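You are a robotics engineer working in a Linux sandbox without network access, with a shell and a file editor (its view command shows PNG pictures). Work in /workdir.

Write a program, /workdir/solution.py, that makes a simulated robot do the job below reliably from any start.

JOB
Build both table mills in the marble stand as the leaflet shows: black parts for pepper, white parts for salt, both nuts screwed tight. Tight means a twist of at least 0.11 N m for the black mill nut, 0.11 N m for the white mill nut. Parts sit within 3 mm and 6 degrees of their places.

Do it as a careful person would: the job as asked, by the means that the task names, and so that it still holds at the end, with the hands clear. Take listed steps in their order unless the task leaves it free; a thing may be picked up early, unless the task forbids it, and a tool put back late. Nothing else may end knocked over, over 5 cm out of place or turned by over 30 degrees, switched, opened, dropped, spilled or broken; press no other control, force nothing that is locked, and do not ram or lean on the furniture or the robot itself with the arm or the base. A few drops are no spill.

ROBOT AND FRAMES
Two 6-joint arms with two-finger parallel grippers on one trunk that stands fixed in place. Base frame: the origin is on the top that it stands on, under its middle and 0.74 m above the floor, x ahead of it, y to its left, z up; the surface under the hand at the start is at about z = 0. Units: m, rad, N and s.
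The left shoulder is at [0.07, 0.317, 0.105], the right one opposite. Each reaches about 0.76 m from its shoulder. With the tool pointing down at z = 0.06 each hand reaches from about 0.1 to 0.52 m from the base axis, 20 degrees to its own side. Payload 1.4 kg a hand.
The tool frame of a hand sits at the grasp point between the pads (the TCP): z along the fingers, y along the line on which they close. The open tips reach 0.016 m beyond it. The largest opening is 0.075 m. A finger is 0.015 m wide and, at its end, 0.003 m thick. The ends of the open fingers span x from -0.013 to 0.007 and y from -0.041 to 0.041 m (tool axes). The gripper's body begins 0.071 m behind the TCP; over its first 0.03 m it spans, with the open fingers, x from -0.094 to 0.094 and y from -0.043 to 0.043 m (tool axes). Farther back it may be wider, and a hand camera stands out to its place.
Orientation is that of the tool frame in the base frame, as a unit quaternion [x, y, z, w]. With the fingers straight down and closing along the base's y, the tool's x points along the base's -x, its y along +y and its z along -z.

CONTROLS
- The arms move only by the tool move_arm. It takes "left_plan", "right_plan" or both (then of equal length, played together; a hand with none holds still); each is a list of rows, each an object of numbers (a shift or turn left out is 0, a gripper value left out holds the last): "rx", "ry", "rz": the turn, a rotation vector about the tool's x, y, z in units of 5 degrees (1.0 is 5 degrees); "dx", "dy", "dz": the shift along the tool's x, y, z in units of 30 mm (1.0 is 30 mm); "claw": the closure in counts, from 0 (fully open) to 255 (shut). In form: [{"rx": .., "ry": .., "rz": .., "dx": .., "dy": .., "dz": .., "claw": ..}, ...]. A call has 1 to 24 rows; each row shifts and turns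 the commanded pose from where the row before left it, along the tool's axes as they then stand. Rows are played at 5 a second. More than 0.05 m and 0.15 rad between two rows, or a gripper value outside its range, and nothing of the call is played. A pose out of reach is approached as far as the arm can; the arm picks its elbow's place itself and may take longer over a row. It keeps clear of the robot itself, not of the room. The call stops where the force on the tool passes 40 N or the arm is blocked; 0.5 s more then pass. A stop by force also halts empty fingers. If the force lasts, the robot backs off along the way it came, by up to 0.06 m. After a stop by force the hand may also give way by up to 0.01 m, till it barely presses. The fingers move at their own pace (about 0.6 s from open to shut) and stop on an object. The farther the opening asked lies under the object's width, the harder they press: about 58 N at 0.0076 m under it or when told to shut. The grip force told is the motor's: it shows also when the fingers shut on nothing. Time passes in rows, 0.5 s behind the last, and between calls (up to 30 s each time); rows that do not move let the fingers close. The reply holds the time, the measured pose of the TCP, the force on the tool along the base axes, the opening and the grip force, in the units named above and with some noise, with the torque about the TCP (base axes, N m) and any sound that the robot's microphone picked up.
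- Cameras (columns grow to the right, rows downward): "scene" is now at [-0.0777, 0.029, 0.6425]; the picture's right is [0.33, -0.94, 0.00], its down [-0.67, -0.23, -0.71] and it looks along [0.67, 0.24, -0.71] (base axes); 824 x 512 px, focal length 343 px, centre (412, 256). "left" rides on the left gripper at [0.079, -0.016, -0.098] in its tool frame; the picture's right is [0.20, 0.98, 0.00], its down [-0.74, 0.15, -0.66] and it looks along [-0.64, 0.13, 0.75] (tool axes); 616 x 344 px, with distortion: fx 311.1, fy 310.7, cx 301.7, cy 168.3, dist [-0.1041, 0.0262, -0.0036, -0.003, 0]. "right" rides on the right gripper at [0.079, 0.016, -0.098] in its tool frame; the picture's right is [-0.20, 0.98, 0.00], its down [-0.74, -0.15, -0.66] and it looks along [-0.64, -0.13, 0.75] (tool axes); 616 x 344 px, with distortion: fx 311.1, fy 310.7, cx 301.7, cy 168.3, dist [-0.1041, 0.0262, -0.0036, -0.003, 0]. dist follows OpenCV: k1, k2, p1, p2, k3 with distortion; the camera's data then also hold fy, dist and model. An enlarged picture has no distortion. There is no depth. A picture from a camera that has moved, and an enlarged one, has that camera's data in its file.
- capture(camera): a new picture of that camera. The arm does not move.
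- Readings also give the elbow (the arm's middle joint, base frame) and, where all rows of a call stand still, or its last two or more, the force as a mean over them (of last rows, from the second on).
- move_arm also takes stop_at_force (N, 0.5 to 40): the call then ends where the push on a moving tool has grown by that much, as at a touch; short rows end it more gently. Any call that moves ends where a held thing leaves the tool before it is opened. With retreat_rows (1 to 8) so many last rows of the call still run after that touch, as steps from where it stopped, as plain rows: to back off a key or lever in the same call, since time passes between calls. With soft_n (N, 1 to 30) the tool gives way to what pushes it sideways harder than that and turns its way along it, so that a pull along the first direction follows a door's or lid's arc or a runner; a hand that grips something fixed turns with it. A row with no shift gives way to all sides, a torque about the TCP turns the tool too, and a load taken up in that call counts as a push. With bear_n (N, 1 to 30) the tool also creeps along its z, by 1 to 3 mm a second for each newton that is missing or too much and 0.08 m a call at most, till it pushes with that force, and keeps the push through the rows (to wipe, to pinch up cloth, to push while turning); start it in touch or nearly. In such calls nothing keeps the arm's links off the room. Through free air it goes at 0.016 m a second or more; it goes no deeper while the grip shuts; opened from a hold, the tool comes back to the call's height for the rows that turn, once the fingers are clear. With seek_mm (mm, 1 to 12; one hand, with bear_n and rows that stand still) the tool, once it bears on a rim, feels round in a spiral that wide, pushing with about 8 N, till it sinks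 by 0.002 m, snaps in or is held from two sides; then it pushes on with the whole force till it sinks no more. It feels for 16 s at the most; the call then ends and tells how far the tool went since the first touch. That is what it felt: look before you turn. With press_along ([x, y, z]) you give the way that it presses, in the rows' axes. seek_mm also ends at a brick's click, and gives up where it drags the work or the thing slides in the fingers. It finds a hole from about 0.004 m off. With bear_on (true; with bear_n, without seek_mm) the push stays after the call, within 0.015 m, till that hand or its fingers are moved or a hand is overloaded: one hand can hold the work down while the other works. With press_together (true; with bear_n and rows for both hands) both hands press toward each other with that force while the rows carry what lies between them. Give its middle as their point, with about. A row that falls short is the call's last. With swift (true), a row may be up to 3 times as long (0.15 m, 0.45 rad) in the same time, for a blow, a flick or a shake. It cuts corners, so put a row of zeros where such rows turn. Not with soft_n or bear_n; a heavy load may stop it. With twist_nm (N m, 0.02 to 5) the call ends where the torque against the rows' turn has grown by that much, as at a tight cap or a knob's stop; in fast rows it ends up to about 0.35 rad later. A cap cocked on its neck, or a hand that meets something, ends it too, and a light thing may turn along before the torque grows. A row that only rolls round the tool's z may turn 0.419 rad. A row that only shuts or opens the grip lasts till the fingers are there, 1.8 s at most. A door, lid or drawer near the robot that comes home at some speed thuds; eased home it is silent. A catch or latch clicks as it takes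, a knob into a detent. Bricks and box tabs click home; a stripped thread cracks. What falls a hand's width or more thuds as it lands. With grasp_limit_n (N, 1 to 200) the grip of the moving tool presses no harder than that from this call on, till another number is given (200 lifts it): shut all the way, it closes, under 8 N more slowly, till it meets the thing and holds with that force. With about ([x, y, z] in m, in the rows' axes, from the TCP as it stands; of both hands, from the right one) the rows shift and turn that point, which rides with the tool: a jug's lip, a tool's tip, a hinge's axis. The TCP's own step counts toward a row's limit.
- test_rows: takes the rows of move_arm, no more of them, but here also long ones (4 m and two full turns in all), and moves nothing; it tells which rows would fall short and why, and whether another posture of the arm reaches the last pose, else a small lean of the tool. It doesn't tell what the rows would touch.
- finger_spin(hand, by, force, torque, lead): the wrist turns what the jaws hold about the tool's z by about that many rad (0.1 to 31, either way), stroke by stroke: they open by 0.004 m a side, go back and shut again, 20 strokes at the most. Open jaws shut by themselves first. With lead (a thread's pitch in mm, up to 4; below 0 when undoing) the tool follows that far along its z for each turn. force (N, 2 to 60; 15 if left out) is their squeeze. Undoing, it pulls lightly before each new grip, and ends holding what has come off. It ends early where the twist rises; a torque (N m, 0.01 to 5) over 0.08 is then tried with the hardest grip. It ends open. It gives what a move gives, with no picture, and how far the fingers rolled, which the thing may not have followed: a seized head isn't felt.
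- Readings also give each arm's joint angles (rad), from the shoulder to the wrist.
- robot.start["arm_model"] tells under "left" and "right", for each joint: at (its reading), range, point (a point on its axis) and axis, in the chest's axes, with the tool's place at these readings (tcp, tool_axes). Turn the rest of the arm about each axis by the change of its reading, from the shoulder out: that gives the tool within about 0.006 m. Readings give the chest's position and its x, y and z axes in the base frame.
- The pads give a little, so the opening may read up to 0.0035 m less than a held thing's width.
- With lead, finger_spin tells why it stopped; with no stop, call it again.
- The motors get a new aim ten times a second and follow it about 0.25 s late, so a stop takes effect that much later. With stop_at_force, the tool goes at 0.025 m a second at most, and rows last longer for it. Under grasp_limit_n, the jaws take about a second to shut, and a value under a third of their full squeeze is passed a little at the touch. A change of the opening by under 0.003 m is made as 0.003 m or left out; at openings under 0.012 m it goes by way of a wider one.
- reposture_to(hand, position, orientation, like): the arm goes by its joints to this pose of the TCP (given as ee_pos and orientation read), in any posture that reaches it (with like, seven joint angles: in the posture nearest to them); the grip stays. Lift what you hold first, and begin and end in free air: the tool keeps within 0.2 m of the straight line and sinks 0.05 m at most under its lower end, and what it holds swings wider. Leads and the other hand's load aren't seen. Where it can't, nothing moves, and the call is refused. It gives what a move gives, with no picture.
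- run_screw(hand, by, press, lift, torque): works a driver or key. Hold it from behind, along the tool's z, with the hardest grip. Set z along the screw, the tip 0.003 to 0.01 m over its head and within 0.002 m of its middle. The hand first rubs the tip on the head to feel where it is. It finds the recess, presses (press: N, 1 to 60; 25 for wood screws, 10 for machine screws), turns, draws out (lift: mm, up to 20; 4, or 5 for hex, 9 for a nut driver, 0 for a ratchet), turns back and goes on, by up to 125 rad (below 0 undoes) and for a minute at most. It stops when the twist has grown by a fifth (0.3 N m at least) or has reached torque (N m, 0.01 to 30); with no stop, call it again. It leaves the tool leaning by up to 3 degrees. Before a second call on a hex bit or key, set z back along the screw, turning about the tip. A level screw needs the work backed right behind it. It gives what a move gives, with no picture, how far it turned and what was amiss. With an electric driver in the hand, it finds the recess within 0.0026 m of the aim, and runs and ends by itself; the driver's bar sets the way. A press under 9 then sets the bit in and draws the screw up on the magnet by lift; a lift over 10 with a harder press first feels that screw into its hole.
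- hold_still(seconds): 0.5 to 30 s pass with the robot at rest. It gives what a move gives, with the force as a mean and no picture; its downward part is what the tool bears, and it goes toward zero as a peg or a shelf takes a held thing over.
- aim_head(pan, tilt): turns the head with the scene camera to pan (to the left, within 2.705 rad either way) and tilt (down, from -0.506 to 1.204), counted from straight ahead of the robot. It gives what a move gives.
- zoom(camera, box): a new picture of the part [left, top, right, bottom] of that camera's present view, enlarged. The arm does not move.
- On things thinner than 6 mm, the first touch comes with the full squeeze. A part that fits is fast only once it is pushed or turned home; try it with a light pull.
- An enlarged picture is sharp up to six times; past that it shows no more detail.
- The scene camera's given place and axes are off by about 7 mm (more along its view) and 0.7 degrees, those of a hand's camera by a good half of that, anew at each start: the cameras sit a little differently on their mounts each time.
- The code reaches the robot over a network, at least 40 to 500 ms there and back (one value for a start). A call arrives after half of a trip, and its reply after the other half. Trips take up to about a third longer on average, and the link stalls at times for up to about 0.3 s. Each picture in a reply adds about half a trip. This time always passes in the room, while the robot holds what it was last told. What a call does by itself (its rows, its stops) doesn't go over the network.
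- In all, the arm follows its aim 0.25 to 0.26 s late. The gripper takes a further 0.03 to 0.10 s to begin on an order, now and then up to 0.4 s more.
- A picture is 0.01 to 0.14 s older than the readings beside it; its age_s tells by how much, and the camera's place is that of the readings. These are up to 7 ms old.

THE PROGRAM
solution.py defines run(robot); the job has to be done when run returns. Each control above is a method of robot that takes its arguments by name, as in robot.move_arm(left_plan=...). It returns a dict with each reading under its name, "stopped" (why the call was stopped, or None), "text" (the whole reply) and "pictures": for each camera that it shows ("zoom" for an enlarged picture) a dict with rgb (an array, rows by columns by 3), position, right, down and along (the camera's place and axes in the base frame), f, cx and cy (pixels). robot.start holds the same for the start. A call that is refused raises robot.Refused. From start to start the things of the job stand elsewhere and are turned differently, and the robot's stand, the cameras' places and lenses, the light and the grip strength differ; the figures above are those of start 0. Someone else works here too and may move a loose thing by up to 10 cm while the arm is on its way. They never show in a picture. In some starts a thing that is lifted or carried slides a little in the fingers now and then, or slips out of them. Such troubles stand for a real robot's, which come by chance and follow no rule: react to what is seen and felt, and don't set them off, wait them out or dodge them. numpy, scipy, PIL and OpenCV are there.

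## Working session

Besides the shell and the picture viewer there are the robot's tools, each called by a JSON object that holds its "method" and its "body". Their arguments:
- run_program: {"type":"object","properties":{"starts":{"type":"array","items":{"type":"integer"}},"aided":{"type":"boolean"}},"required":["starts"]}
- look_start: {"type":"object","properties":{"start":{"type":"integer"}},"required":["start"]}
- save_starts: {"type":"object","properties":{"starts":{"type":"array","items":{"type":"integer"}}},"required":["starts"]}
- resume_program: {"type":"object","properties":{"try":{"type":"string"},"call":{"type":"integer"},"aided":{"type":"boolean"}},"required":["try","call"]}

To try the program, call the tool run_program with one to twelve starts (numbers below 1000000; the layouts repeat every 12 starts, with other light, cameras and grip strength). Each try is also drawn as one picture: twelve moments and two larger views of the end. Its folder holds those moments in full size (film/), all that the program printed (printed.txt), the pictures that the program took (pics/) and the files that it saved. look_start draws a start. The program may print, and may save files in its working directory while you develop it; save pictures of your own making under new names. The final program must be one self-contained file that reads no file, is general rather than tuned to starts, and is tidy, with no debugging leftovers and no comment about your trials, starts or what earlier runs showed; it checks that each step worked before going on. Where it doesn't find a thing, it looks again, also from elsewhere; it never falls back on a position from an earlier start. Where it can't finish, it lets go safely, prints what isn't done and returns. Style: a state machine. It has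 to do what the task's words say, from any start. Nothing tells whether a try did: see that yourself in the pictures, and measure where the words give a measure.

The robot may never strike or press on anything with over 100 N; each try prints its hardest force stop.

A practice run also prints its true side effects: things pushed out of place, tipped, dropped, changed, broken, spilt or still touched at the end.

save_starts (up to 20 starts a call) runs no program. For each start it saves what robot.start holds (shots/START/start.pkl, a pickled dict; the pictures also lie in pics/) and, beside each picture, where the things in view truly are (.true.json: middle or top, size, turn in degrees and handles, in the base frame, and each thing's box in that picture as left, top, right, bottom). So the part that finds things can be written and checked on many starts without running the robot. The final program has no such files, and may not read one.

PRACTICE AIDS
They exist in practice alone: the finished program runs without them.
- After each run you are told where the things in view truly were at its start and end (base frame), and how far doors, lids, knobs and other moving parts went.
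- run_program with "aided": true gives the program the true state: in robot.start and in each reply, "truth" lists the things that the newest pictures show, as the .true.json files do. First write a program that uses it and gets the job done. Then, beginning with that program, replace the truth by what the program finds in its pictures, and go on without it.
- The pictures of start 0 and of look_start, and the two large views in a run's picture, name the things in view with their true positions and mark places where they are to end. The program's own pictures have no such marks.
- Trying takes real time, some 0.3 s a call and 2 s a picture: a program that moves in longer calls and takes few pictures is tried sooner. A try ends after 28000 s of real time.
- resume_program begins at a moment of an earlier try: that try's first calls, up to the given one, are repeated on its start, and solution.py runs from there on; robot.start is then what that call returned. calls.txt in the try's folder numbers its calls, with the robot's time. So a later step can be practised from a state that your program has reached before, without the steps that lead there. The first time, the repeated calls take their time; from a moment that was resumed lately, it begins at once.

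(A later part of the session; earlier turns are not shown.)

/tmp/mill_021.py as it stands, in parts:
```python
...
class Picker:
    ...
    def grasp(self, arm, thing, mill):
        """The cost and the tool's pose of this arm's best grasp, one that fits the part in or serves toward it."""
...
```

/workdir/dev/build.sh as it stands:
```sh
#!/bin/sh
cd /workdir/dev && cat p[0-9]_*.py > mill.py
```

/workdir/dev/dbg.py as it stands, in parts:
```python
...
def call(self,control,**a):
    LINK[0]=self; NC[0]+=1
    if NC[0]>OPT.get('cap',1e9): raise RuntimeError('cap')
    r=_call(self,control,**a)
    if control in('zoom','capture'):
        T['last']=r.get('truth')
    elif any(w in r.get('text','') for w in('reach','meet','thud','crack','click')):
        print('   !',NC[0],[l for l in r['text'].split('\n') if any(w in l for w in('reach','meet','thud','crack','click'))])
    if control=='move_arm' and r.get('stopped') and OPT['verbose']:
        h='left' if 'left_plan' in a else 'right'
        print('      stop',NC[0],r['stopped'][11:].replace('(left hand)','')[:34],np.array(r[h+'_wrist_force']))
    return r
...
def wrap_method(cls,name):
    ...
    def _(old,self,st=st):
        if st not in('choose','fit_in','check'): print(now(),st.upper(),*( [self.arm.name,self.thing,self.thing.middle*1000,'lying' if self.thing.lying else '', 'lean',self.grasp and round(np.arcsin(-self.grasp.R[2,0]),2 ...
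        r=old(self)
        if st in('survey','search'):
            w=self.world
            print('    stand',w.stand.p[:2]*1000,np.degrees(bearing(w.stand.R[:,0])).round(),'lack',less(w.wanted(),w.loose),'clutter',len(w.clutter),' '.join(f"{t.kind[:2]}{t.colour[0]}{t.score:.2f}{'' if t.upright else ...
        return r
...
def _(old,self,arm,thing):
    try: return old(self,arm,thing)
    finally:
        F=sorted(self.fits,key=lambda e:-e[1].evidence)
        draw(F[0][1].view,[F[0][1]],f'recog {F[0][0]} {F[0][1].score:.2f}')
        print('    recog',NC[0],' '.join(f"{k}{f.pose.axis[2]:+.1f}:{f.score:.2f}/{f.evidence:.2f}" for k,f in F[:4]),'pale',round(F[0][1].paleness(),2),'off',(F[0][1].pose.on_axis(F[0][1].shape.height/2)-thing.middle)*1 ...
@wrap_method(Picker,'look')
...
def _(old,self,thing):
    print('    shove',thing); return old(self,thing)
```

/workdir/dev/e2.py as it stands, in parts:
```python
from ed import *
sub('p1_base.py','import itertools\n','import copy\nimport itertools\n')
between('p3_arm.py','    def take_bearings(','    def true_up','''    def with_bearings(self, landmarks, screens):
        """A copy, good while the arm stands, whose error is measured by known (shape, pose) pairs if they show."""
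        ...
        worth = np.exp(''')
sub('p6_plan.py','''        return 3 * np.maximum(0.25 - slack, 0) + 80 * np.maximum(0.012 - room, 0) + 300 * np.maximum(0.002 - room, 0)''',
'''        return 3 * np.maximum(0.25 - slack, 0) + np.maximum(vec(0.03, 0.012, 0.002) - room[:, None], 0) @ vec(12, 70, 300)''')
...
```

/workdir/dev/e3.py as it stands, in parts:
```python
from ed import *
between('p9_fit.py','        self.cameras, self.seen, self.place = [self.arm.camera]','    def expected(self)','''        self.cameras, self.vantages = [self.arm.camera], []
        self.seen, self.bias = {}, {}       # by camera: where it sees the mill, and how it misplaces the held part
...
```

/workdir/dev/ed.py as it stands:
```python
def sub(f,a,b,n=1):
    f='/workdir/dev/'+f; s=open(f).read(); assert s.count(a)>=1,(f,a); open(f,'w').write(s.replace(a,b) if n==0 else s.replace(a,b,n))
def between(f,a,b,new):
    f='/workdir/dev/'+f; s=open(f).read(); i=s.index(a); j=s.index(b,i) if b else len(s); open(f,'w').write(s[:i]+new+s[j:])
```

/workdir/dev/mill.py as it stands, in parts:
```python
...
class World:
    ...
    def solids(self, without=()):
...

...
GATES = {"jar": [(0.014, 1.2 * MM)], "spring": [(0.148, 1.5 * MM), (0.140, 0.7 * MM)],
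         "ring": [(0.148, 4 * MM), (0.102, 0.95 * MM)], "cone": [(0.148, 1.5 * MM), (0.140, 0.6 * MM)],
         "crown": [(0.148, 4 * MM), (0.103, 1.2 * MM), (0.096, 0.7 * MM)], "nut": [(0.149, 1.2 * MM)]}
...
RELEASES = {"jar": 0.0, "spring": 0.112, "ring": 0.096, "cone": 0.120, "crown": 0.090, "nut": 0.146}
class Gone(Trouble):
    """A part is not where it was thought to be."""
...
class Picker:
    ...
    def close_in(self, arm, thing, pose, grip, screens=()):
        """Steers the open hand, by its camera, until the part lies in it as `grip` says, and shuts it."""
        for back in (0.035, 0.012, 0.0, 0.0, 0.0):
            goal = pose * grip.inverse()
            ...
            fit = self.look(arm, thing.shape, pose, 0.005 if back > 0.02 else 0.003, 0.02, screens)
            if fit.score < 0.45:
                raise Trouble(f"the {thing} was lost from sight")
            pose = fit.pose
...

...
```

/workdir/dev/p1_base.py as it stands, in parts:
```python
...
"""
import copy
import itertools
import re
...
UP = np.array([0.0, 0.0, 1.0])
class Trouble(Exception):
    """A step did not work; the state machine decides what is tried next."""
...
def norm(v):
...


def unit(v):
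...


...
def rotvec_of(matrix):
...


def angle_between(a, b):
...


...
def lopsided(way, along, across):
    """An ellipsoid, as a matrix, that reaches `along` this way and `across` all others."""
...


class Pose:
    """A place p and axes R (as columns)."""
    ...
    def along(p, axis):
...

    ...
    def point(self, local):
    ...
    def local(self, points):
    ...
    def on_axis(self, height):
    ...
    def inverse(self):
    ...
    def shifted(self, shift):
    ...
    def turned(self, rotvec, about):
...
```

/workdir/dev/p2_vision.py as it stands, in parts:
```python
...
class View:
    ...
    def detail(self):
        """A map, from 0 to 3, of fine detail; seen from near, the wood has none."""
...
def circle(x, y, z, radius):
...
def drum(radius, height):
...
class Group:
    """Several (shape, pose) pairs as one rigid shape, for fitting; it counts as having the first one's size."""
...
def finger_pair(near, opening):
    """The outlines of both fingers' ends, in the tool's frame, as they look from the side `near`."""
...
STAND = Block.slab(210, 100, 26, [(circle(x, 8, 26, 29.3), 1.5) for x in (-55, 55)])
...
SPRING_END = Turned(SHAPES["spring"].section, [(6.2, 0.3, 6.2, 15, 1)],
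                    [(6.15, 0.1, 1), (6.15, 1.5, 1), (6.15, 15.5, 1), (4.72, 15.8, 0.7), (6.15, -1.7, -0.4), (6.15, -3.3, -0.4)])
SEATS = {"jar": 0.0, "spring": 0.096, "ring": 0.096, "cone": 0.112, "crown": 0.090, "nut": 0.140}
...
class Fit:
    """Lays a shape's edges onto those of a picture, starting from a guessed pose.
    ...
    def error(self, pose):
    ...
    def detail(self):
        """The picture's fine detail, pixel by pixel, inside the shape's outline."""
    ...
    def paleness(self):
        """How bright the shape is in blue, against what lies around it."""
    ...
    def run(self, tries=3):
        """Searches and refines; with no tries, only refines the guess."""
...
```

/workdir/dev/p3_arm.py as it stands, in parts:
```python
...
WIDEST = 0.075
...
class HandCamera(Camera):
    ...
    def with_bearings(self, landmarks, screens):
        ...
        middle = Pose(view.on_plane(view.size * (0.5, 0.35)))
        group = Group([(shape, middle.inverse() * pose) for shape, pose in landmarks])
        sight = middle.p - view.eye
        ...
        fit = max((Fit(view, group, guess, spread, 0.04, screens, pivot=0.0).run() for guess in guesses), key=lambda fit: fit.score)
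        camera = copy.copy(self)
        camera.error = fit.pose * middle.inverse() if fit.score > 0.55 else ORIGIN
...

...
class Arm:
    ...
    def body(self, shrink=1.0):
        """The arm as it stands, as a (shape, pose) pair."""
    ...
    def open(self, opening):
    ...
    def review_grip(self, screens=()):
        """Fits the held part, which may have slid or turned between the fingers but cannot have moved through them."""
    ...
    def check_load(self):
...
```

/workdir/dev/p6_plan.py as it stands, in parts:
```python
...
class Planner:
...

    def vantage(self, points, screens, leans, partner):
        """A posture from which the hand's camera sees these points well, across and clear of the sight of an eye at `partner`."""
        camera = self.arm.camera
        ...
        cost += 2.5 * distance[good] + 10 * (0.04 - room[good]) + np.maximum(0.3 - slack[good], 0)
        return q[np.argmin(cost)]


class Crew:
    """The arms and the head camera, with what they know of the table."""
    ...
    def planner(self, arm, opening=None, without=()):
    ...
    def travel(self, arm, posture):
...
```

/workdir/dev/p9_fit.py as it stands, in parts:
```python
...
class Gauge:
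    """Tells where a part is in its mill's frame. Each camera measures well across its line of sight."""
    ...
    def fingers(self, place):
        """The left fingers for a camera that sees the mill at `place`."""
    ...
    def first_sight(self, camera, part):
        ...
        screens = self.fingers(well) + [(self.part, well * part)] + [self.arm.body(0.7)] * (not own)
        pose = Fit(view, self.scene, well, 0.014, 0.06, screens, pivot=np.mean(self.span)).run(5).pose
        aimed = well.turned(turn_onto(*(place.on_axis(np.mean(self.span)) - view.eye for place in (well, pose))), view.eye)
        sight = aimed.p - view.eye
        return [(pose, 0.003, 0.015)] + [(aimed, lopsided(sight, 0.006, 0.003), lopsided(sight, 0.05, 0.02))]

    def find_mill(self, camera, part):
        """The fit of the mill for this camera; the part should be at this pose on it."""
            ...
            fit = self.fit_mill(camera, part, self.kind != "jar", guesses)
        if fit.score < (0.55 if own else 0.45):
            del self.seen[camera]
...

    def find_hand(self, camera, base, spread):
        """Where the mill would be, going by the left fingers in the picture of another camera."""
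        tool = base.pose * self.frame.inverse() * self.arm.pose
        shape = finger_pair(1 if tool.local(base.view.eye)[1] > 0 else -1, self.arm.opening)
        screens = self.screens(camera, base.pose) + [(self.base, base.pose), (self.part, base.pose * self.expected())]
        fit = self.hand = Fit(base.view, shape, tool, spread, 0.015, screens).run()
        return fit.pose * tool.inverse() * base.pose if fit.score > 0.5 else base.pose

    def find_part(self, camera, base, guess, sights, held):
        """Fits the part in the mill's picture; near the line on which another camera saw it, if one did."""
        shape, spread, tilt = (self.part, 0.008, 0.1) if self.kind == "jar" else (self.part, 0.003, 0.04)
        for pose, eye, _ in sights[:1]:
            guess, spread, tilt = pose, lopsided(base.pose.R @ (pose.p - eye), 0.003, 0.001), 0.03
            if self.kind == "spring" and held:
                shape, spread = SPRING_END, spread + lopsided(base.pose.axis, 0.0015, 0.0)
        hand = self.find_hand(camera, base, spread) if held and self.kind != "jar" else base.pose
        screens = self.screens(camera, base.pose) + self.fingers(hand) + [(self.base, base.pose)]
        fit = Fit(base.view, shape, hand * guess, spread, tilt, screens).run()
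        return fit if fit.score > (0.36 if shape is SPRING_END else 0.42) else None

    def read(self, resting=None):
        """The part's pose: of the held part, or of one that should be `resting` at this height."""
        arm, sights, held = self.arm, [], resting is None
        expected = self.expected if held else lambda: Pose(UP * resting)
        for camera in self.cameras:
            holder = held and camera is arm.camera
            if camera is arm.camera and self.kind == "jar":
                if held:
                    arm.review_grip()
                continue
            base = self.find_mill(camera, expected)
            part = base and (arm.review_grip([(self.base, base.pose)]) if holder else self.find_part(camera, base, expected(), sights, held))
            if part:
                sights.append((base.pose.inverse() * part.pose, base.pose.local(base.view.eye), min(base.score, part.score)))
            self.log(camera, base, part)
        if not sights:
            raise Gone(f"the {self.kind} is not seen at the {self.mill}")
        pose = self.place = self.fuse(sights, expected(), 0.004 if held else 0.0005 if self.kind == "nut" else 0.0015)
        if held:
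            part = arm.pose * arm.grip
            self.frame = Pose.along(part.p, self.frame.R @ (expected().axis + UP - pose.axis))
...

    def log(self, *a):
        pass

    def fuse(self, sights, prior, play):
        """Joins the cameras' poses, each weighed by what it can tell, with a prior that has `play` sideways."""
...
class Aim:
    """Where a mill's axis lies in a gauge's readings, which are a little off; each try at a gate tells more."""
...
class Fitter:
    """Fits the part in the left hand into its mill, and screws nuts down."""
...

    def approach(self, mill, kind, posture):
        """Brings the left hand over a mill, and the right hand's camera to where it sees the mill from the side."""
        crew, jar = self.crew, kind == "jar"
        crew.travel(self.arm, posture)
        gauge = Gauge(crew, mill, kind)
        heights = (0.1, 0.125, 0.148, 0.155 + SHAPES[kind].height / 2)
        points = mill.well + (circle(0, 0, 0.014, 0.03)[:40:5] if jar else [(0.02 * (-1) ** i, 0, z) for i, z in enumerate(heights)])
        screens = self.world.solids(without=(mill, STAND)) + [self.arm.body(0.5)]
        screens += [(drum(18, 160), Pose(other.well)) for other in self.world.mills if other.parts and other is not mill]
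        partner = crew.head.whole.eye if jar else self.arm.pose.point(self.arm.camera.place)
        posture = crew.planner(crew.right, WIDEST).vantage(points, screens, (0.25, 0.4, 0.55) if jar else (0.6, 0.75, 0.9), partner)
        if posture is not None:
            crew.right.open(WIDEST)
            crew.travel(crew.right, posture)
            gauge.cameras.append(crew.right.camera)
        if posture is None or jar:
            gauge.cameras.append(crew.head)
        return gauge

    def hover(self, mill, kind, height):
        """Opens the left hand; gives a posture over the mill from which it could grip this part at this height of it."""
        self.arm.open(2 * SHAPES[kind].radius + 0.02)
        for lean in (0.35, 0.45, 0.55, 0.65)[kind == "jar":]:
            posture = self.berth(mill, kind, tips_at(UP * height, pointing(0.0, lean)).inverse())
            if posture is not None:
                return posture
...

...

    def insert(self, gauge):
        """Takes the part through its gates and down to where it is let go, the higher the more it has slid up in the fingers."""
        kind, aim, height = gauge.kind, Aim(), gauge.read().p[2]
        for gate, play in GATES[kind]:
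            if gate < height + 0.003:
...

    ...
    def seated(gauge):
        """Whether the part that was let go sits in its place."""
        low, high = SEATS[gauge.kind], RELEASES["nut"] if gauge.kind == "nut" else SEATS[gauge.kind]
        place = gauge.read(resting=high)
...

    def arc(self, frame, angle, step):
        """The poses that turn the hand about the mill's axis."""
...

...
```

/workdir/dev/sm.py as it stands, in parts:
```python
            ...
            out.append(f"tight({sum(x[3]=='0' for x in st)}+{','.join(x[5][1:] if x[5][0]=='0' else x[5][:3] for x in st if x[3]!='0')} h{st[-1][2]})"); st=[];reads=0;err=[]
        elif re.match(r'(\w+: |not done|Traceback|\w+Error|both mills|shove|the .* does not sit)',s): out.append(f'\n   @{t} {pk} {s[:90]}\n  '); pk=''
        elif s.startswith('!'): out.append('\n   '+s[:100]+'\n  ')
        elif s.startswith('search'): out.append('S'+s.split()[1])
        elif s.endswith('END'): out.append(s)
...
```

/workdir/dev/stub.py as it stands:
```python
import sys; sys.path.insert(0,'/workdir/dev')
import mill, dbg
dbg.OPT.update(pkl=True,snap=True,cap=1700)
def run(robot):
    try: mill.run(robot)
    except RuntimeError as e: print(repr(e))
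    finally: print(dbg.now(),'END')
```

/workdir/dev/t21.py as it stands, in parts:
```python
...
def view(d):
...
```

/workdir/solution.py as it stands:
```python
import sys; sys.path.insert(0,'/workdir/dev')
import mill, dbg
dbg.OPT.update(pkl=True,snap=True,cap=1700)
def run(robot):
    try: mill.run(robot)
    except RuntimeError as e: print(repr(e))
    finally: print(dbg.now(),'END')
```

View /tmp/a.png

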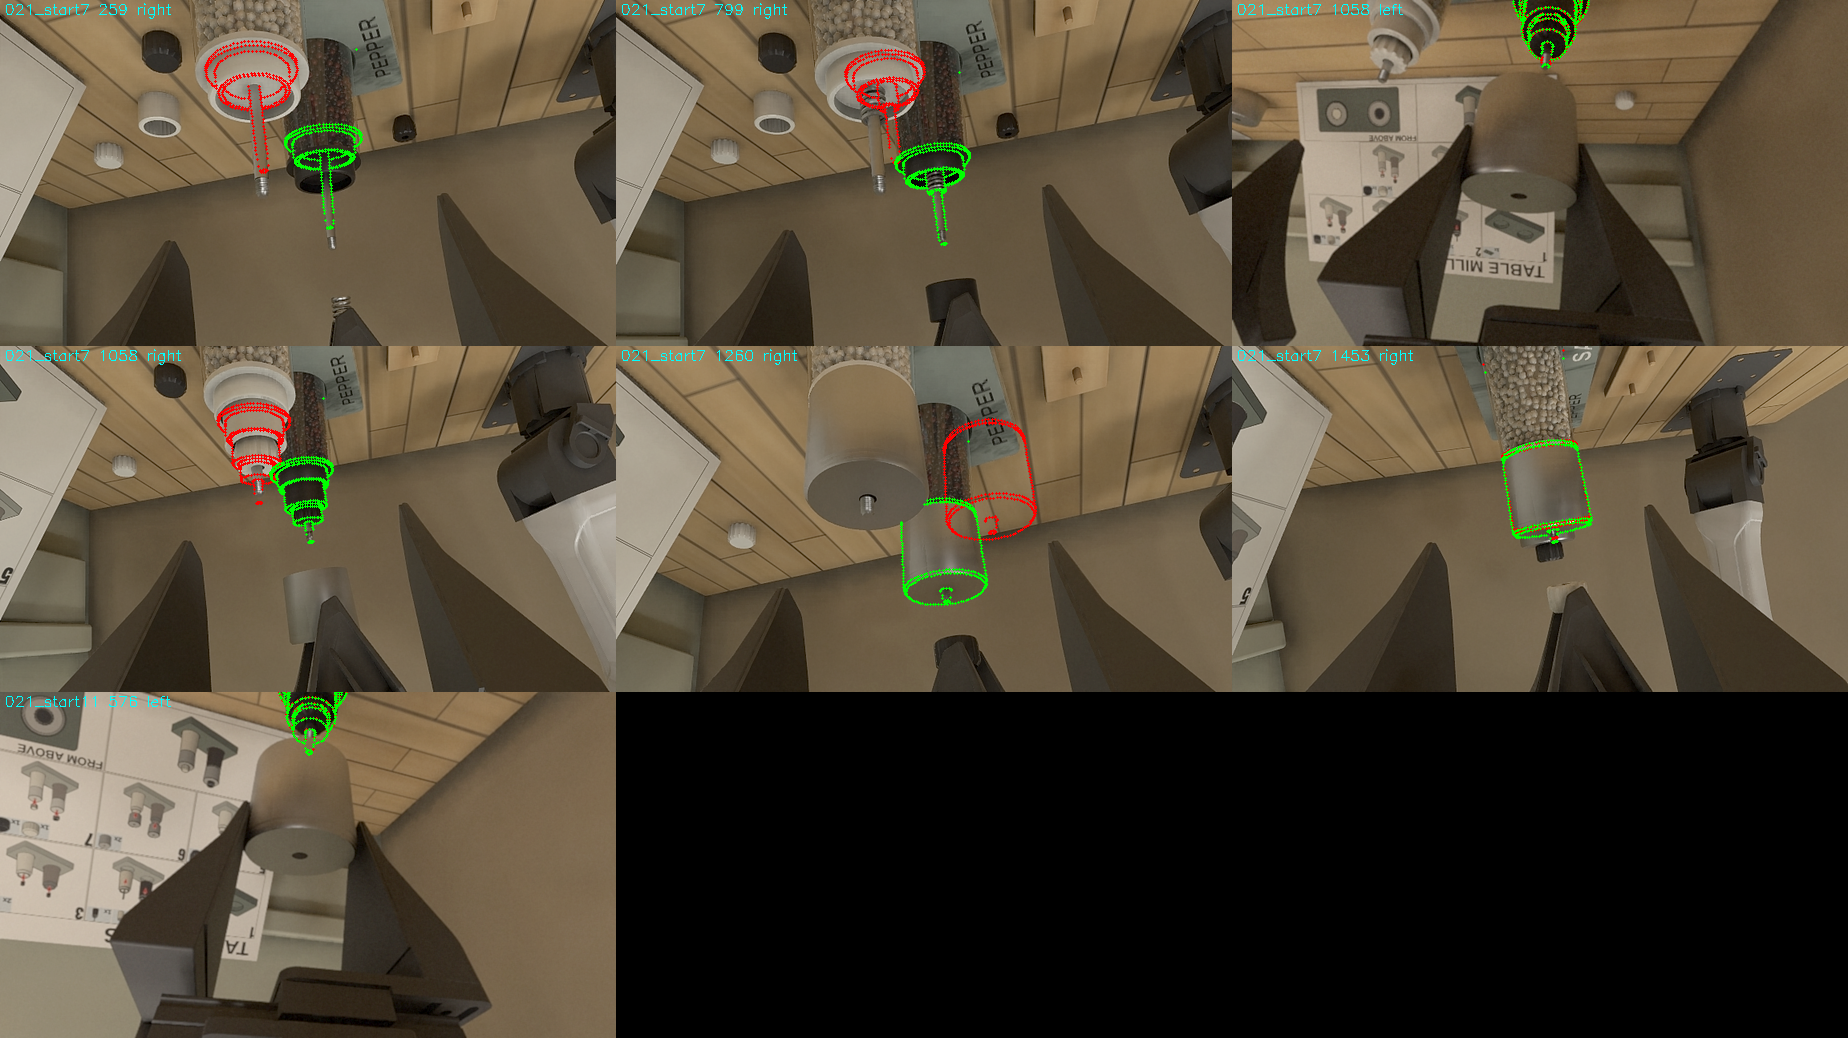

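```bash
cd /workdir/dev; cat > e4.py <<'EOF'
from ed import *
s=open('p2_vision.py').read()
s+='''

def rough_fit(view, shape, guess, screens, height=0.0):
    """Fits a large shape, around this height of it, for a camera that errs most in where it points."""
    middle = guess.on_axis(height)
    sight, fits = middle - view.eye, []
    spread = lopsided(sight, 0.008, 0.006 + 0.04 * norm(sight))
    for roll in (0.0, -0.045, 0.045):
        if not any(fit.score > 0.7 for fit in fits):
            fits.append(Fit(view, shape, guess.turned(unit(sight) * roll, middle), spread, 0.05, screens, pivot=height).run(4))
    return max(fits, key=lambda fit: fit.score)
'''
open('p2_vision.py','w').write(s)
between('p3_arm.py','        group = Group([(shape, middle','        camera = copy.copy','''        fit = rough_fit(view, Group([(shape, middle.inverse() * pose) for shape, pose in landmarks]), middle, screens)
''')
sub('p9_fit.py','''        pose = Fit(view, self.scene, well, 0.014, 0.06, screens, pivot=np.mean(self.span)).run(5).pose
''','''        pose = rough_fit(view, self.scene, well, screens, np.mean(self.span)).pose
''')
sub('p9_fit.py','fit.score < (0.55 if own else 0.45):','fit.score < 0.45:')
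between('p9_fit.py','    def find_hand(self','    def log(self','''    def find_hand(self, camera, base, spread):
        """Where the mill would be, going by the left fingers in the picture of another camera; None if they do not show."""
        tool = base.pose * self.frame.inverse() * self.arm.pose
        shape = finger_pair(1 if tool.local(base.view.eye)[1] > 0 else -1, self.arm.opening)
        screens = self.screens(camera, base.pose) + [(self.base, base.pose), (self.part, base.pose * self.expected())]
        fit = self.hand = Fit(base.view, shape, tool, spread, 0.015, screens).run()
        return fit.pose * tool.inverse() * base.pose if fit.score > 0.5 else None

    def find_part(self, camera, base, guess, sights, held):
        """Fits the part in the mill's picture; near the line on which another camera saw it, if one did."""
        shape, jar = self.part, self.kind == "jar"
        narrow, wide, tilt = (0.008, 0.014, 0.1) if jar else (0.003, 0.012, 0.04)
        for guess, eye, _ in list(sights.values())[:1]:
            line = base.pose.R @ (guess.p - eye)
            narrow, wide, tilt = lopsided(line, 0.003, 0.001), lopsided(line, 0.012, 0.002), 0.03
            if self.kind == "spring" and held:
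                shape, narrow = SPRING_END, narrow + lopsided(base.pose.axis, 0.0015, 0.0)
        hand = held and not jar and self.find_hand(camera, base, wide)
        place = hand or base.pose
        screens = self.screens(camera, base.pose) + self.fingers(place) + [(self.base, base.pose)]
        trusted = hand or not held or len(self.scores) > 1
        for spread, least in [(narrow, 0.36 if shape is SPRING_END else 0.42)] * bool(trusted) + [(wide, 0.52)] * held:
            fit = Fit(base.view, shape, place * guess, spread, tilt, screens).run()
            if fit.score > least:
                return fit
        return None

    def read(self, resting=None):
        """The part's pose: of the held part, or of one that should be `resting` at this height."""
        arm, sights, held = self.arm, {}, resting is None
        expected = self.expected if held else lambda: Pose(UP * resting)
        for camera in self.cameras:
            own = camera is arm.camera
            if own and self.kind == "jar":
                if held:
                    arm.review_grip()
                continue
            base = self.find_mill(camera, expected())
            if own and held:
                part = arm.review_grip([(self.base, self.frame)])
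            else:
                part = base and self.find_part(camera, base, expected(), sights, held)
            if base and part:
                sights[camera] = base.pose.inverse() * part.pose, base.pose.local(base.view.eye), min(base.score, part.score)
            self.log(camera, base, base and part)
        self.scores = [score for *_, score in sights.values()]
        if not sights:
            raise Gone(f"the {self.kind} is not seen at the {self.mill}")
        if held and len(sights) == 1:
            sights = {camera: (pose.shifted(-self.bias.get(camera, np.zeros(3))), *rest) for camera, (pose, *rest) in sights.items()}
        pose = self.place = self.fuse(sights.values(), expected(), 0.004 if held else 0.0005 if self.kind == "nut" else 0.0015)
        if held:
            if len(sights) > 1:
                self.bias = {camera: seen.on_axis(self.key) - pose.on_axis(self.key) for camera, (seen, *_) in sights.items()}
            part = arm.pose * arm.grip
            self.frame = Pose.along(part.p, self.frame.R @ (expected().axis + UP - pose.axis))
            self.frame = self.frame.shifted(part.on_axis(self.key) - self.frame.point(pose.on_axis(self.key)))
        return pose

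''')
between('p9_fit.py','    def approach(self, mill','    def hover(','''    def approach(self, mill, kind, posture):
        """Brings the left hand over a mill and has that watched."""
        self.crew.travel(self.arm, posture)
        gauge = Gauge(self.crew, mill, kind)
        self.watch(gauge)
        return gauge

    def watch(self, gauge):
        """Brings the right hand's camera to a new place from which it sees the mill from the side; if need be, the head helps."""
        crew, mill, jar = self.crew, gauge.mill, gauge.kind == "jar"
        heights = (0.1, 0.125, 0.148, 0.155 + gauge.part.height / 2)
        points = mill.well + (circle(0, 0, 0.014, 0.03)[:40:5] if jar else [(0.02 * (-1) ** i, 0, z) for i, z in enumerate(heights)])
        screens = self.world.solids(without=(mill, STAND)) + [self.arm.body(0.5)]
        screens += [(drum(18, 160), Pose(other.well)) for other in self.world.mills if other.parts and other is not mill]
        partner = crew.head.whole.eye if jar else self.arm.pose.point(self.arm.camera.place)
        leans = (0.25, 0.4, 0.55) if jar else (0.6, 0.75, 0.9)
        posture = crew.planner(crew.right, WIDEST).vantage(points, screens, leans, partner, gauge.vantages)
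        helpers = [crew.right.camera] * (posture is not None) + [crew.head] * (jar or posture is None or len(gauge.vantages) > 0)
        gauge.cameras, gauge.seen = [self.arm.camera] + helpers, {}
        if posture is not None:
            crew.right.open(WIDEST)
            crew.travel(crew.right, posture)
            gauge.vantages.append(crew.right.pose.point(crew.right.camera.place))

''')
between('p9_fit.py','    def insert(self, gauge):','        for gate, play in GATES','''    def sight(self, gauge):
        """The first reading of the held part, which needs two cameras."""
        for attempt in range(5):
            if attempt in (2, 4):
                self.watch(gauge)
            self.arm.check_load()
            with contextlib.suppress(Gone):
                gauge.read()
            if len(gauge.scores) > 1:
                return gauge.place
        raise Trouble(f"no two cameras see the {gauge.kind} over the {gauge.mill}")

    def insert(self, gauge):
        """Takes the part through its gates and down to where it is let go, the higher the more it has slid up in the fingers."""
        kind, aim, height = gauge.kind, Aim(), self.sight(gauge).p[2]
''')
between('p9_fit.py','''        low, high = SEATS[gauge.kind], RELEASES["nut"]''','    def arc(self','''        low = SEATS[gauge.kind]
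        high, places = RELEASES["nut"] if gauge.kind == "nut" else low, {}
        for height in [high] + [gate for gate, _ in GATES[gauge.kind] if gate > high + 0.005]:
            if max(places, default=0.0) < 1.2:
                with contextlib.suppress(Gone):
                    place = gauge.read(resting=height)
                    places[sum(gauge.scores) + 0.1 * (height == high)] = place
        if not places:
            raise Gone(f"the {gauge.kind} is not seen on the {gauge.mill}")
        place = gauge.place = places[max(places)]
        return low - 0.004 < place.p[2] < high + 0.003 and norm(place.p[:2]) < 0.004 and angle_between(place.axis, UP) < 0.1

''')
sub('p9_fit.py','''"""Whether the part that was let go sits in its place."""''','''"""Whether the part that was let go sits in its place, rather than at a gate."""''')
sub('p1_base.py','import copy\n','import contextlib\nimport copy\n')
sub('p6_plan.py','''    def vantage(self, points, screens, leans, partner):
        """A posture from which the hand's camera sees these points well, across and clear of the sight of an eye at `partner`."""''',
'''    def vantage(self, points, screens, leans, partner, shunned):
        """A posture from which the hand's camera sees these points well, or None.

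        It looks across, and keeps clear of, the sight of an eye at `partner`, and stays away from the `shunned` places.
        """''')
sub('p6_plan.py','''        return q[np.argmin(cost)]


class Crew''','''        cost += sum(2 * np.exp(-(norm(eyes[good] - eye) / 0.08) ** 2) for eye in shunned)
        return q[np.argmin(cost)]


class Crew''')
sub('dbg.py',"*( [self.arm.name,self.thing,self.thing.middle*1000,'lying' if self.thing.lying else '', 'lean',self.grasp and round(np.arcsin(-self.grasp.R[2,0]),2)] if st=='pick' else [])",
 "*( [(g:=self.grasp).arm.name,g.thing,g.thing.middle*1000,'lying' if g.thing.lying else '' if g.thing.upright else 'upside', 'lean',round(np.arcsin(-g.pose.R[2,0]),2),'side',round(np.arcsin(g.pose.R[2,1]),2),'open',round(g.opening,3)] if st=='pick' else [])")
sub('dbg.py',"F=sorted(self.fits,key=lambda e:-e[1].evidence)","F=self.fits")
sub('dbg.py',"'pale',round(F[0][1].paleness(),2),","'pale',round(F[0][1].paleness(),2),'det',round(F[0][1].detail().mean(),2),")
sub('dbg.py',"""    print('    shove',thing); return old(self,thing)""","""    print('    shove',thing.thing,thing.stroke*1000); return old(self,thing)
@wrap_method(Arm,'reaches')
def _(old,self,poses):
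    r=old(self,poses)
    if not r: print('    refused',NC[0],self.name,poses[2].p*1000)
    return r
@wrap_method(Fitter,'watch')
def _(old,self,gauge):
    old(self,gauge)
    if len(gauge.vantages)!=1: print('    watch',NC[0],[c.name for c in gauge.cameras],len(gauge.vantages))
@wrap_method(HandCamera,'with_bearings')
def _(old,self,*a):
    c=old(self,*a); print('    bearings',NC[0],self.name,np.degrees(rotvec_of(c.error.R))); return c
""")
sub('dbg.py',"elif any(w in r.get('text','') for w in('reach','meet','thud','crack','click')):","elif control!='test_rows' and any(w in r.get('text','') for w in('reach','meet','thud','crack','click')):")
sub('sm.py',"both mills|shove|","both mills|shove|watch|")
sub('sm.py',"        elif s.startswith('search')","        elif s.startswith('refused'): out.append('R')\n        elif s.startswith('search')")
EOF
python e4.py; sh build.sh; python t29.py 021_start7 020_start4 020_start8 020_start6 021_start9 | cut -c1-120
```

```text
start7 259 spr | l new 0.73 old 0.73 d0 tilt0 1s | r new 0.72 old 0.62 d73 tilt4 4s
start7 738 spr | l new 0.79 old 0.78 d0 tilt0 1s | r new 0.77 old 0.79 d0 tilt2 4s
start7 799 rin | l new 0.71 old 0.72 d0 tilt1 1s | r new 0.67 old 0.49 d68 tilt2 4s
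start7 856 rin | l new 0.70 old 0.70 d0 tilt0 4s | r new 0.72 old 0.73 d0 tilt2 4s
start7 908 con | l new 0.63 old 0.63 d0 tilt0 4s | r new 0.68 old 0.72 d0 tilt5 4s
start7 1001 con | l new 0.76 old 0.75 d0 tilt0 3s | r new 0.66 old 0.78 d0 tilt4 4s
start7 1058 cro | l new 0.56 old 0.56 d0 tilt0 1s | r new 0.68 old 0.51 d54 tilt4 5s
start7 1198 cro | l new 0.74 old 0.74 d0 tilt0 1s | r new 0.75 old 0.75 d0 tilt2 4s
start7 1260 nut | l new 0.72 old 0.73 d0 tilt0 1s | r new 0.70 old 0.42 d57 tilt2 5s
start7 1453 nut | l new 0.65 old 0.66 d0 tilt0 2s | r new 0.62 old 0.70 d2 tilt6 1s
start4 212 spr | l new 0.72 old 0.73 d0 tilt0 1s | r new 0.73 old 0.73 d0 tilt1 4s
start4 291 spr | l new 0.76 old 0.76 d0 tilt0 1s | r new 0.77 old 0.77 d0 tilt1 3s
start4 338 rin | l new 0.74 old 0.74 d0 tilt0 1s | r new 0.71 old 0.70 d0 tilt1 4s
start4 421 rin | l new 0.73 old 0.73 d0 tilt0 4s | r new 0.76 old 0.77 d0 tilt2 1s
start4 463 con | l new 0.65 old 0.65 d0 tilt0 4s | r new 0.70 old 0.71 d0 tilt1 4s
start4 504 con | l new 0.75 old 0.74 d0 tilt1 2s | r new 0.74 old 0.76 d0 tilt3 1s
start4 547 cro | l new 0.64 old 0.64 d0 tilt0 5s | r new 0.68 old 0.67 d0 tilt1 5s
start4 593 cro | l new 0.80 old 0.78 d0 tilt2 2s | r new 0.71 old 0.69 d0 tilt2 1s
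start4 641 nut | l new 0.75 old 0.75 d0 tilt0 1s | r new 0.70 old 0.71 d0 tilt0 4s
start4 790 nut | l new 0.67 old 0.66 d0 tilt0 2s | r new 0.59 old 0.70 d3 tilt8 1s
start8 247 spr | l new 0.72 old 0.72 d0 tilt0 1s | r new 0.72 old 0.72 d0 tilt0 1s
start8 293 spr | l new 0.72 old 0.73 d0 tilt0 1s | r new 0.75 old 0.75 d0 tilt1 1s
start8 464 spr | l new 0.76 old 0.76 d0 tilt1 1s | r new 0.75 old 0.75 d0 tilt0 1s
start8 504 rin | l new 0.70 old 0.70 d0 tilt0 1s | r new 0.67 old 0.67 d0 tilt0 4s
start8 546 rin | l new 0.68 old 0.70 d1 tilt2 1s | r new 0.72 old 0.72 d0 tilt0 1s
start8 592 con | l new 0.66 old 0.66 d0 tilt0 4s | r new 0.70 old 0.70 d0 tilt0 1s
start8 635 con | l new 0.78 old 0.78 d0 tilt1 1s | r new 0.75 old 0.76 d0 tilt1 1s
start8 679 cro | l new 0.61 old 0.59 d0 tilt0 4s | r new 0.64 old 0.64 d0 tilt1 1s
start8 728 cro | l new 0.75 old 0.78 d0 tilt1 1s | r new 0.72 old 0.73 d0 tilt2 1s
start8 780 nut | l new 0.74 old 0.75 d0 tilt0 1s | r new 0.61 old 0.65 d3 tilt8 4s
start8 928 nut | l new 0.71 old 0.71 d0 tilt0 1s | r new 0.65 old 0.65 d0 tilt0 1s
start6 151 spr | l new 0.80 old 0.79 d0 tilt1 1s | r new 0.76 old 0.77 d0 tilt3 4s
start6 350 spr | l new 0.76 old 0.78 d0 tilt1 1s | r new 0.77 old 0.76 d0 tilt0 1s
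start6 393 rin | l new 0.72 old 0.75 d1 tilt1 1s | r new 0.75 old 0.76 d0 tilt3 4s
start6 437 rin | l new 0.76 old 0.77 d0 tilt1 1s | r new 0.74 old 0.75 d0 tilt1 1s
start6 486 con | l new 0.77 old 0.76 d0 tilt1 1s | r new 0.75 old 0.79 d0 tilt2 4s
start6 528 con | l new 0.71 old 0.72 d0 tilt1 2s | r new 0.71 old 0.72 d0 tilt1 1s
start6 578 cro | l new 0.81 old 0.80 d0 tilt2 1s | r new 0.73 old 0.75 d0 tilt2 4s
start9 161 spr | l new 0.70 old 0.72 d0 tilt0 1s | r new 0.70 old 0.71 d0 tilt1 1s
start9 237 spr | l new 0.71 old 0.73 d0 tilt1 1s | r new 0.76 old 0.75 d0 tilt0 1s
start9 286 rin | l new 0.71 old 0.73 d0 tilt1 1s | r new 0.63 old 0.63 d0 tilt1 1s
```

```bash
cd /workdir/dev; python - <<'EOF'
from ed import *
sub('p9_fit.py','''        return [(pose, 0.003, 0.015)] + [(aimed, lopsided(sight, 0.006, 0.003), lopsided(sight, 0.05, 0.02))]''',
'''        return [(aimed, lopsided(sight, 0.008, 0.003), lopsided(sight, 0.05, 0.03)), (pose, 0.003, 0.02)][::-1 if own else 1]''')
EOF
sh build.sh; python t29.py 021_start7 020_start4 | cut -c1-120 | grep -v 'r new 0.7.*tilt[012]'
cp stub.py ../solution.py
```

```text
start7 259 spr | l new 0.73 old 0.73 d0 tilt0 1s | r new 0.73 old 0.62 d73 tilt3 4s
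start7 738 spr | l new 0.79 old 0.78 d0 tilt0 1s | r new 0.72 old 0.79 d0 tilt4 3s
start7 799 rin | l new 0.71 old 0.72 d0 tilt0 1s | r new 0.67 old 0.49 d66 tilt5 4s
start7 856 rin | l new 0.70 old 0.70 d0 tilt0 4s | r new 0.69 old 0.73 d0 tilt3 4s
start7 1001 con | l new 0.76 old 0.75 d0 tilt0 3s | r new 0.72 old 0.78 d0 tilt3 4s
start7 1058 cro | l new 0.57 old 0.56 d0 tilt0 2s | r new 0.70 old 0.51 d54 tilt8 5s
start7 1198 cro | l new 0.74 old 0.74 d0 tilt0 2s | r new 0.74 old 0.75 d0 tilt3 5s
start7 1260 nut | l new 0.73 old 0.73 d0 tilt0 2s | r new 0.69 old 0.42 d56 tilt4 4s
start7 1453 nut | l new 0.65 old 0.66 d0 tilt0 2s | r new 0.61 old 0.70 d2 tilt6 1s
start4 504 con | l new 0.75 old 0.74 d0 tilt1 1s | r new 0.74 old 0.76 d0 tilt3 1s
start4 547 cro | l new 0.64 old 0.64 d0 tilt0 5s | r new 0.67 old 0.67 d0 tilt1 5s
start4 790 nut | l new 0.68 old 0.66 d0 tilt0 2s | r new 0.60 old 0.70 d3 tilt8 1s
```

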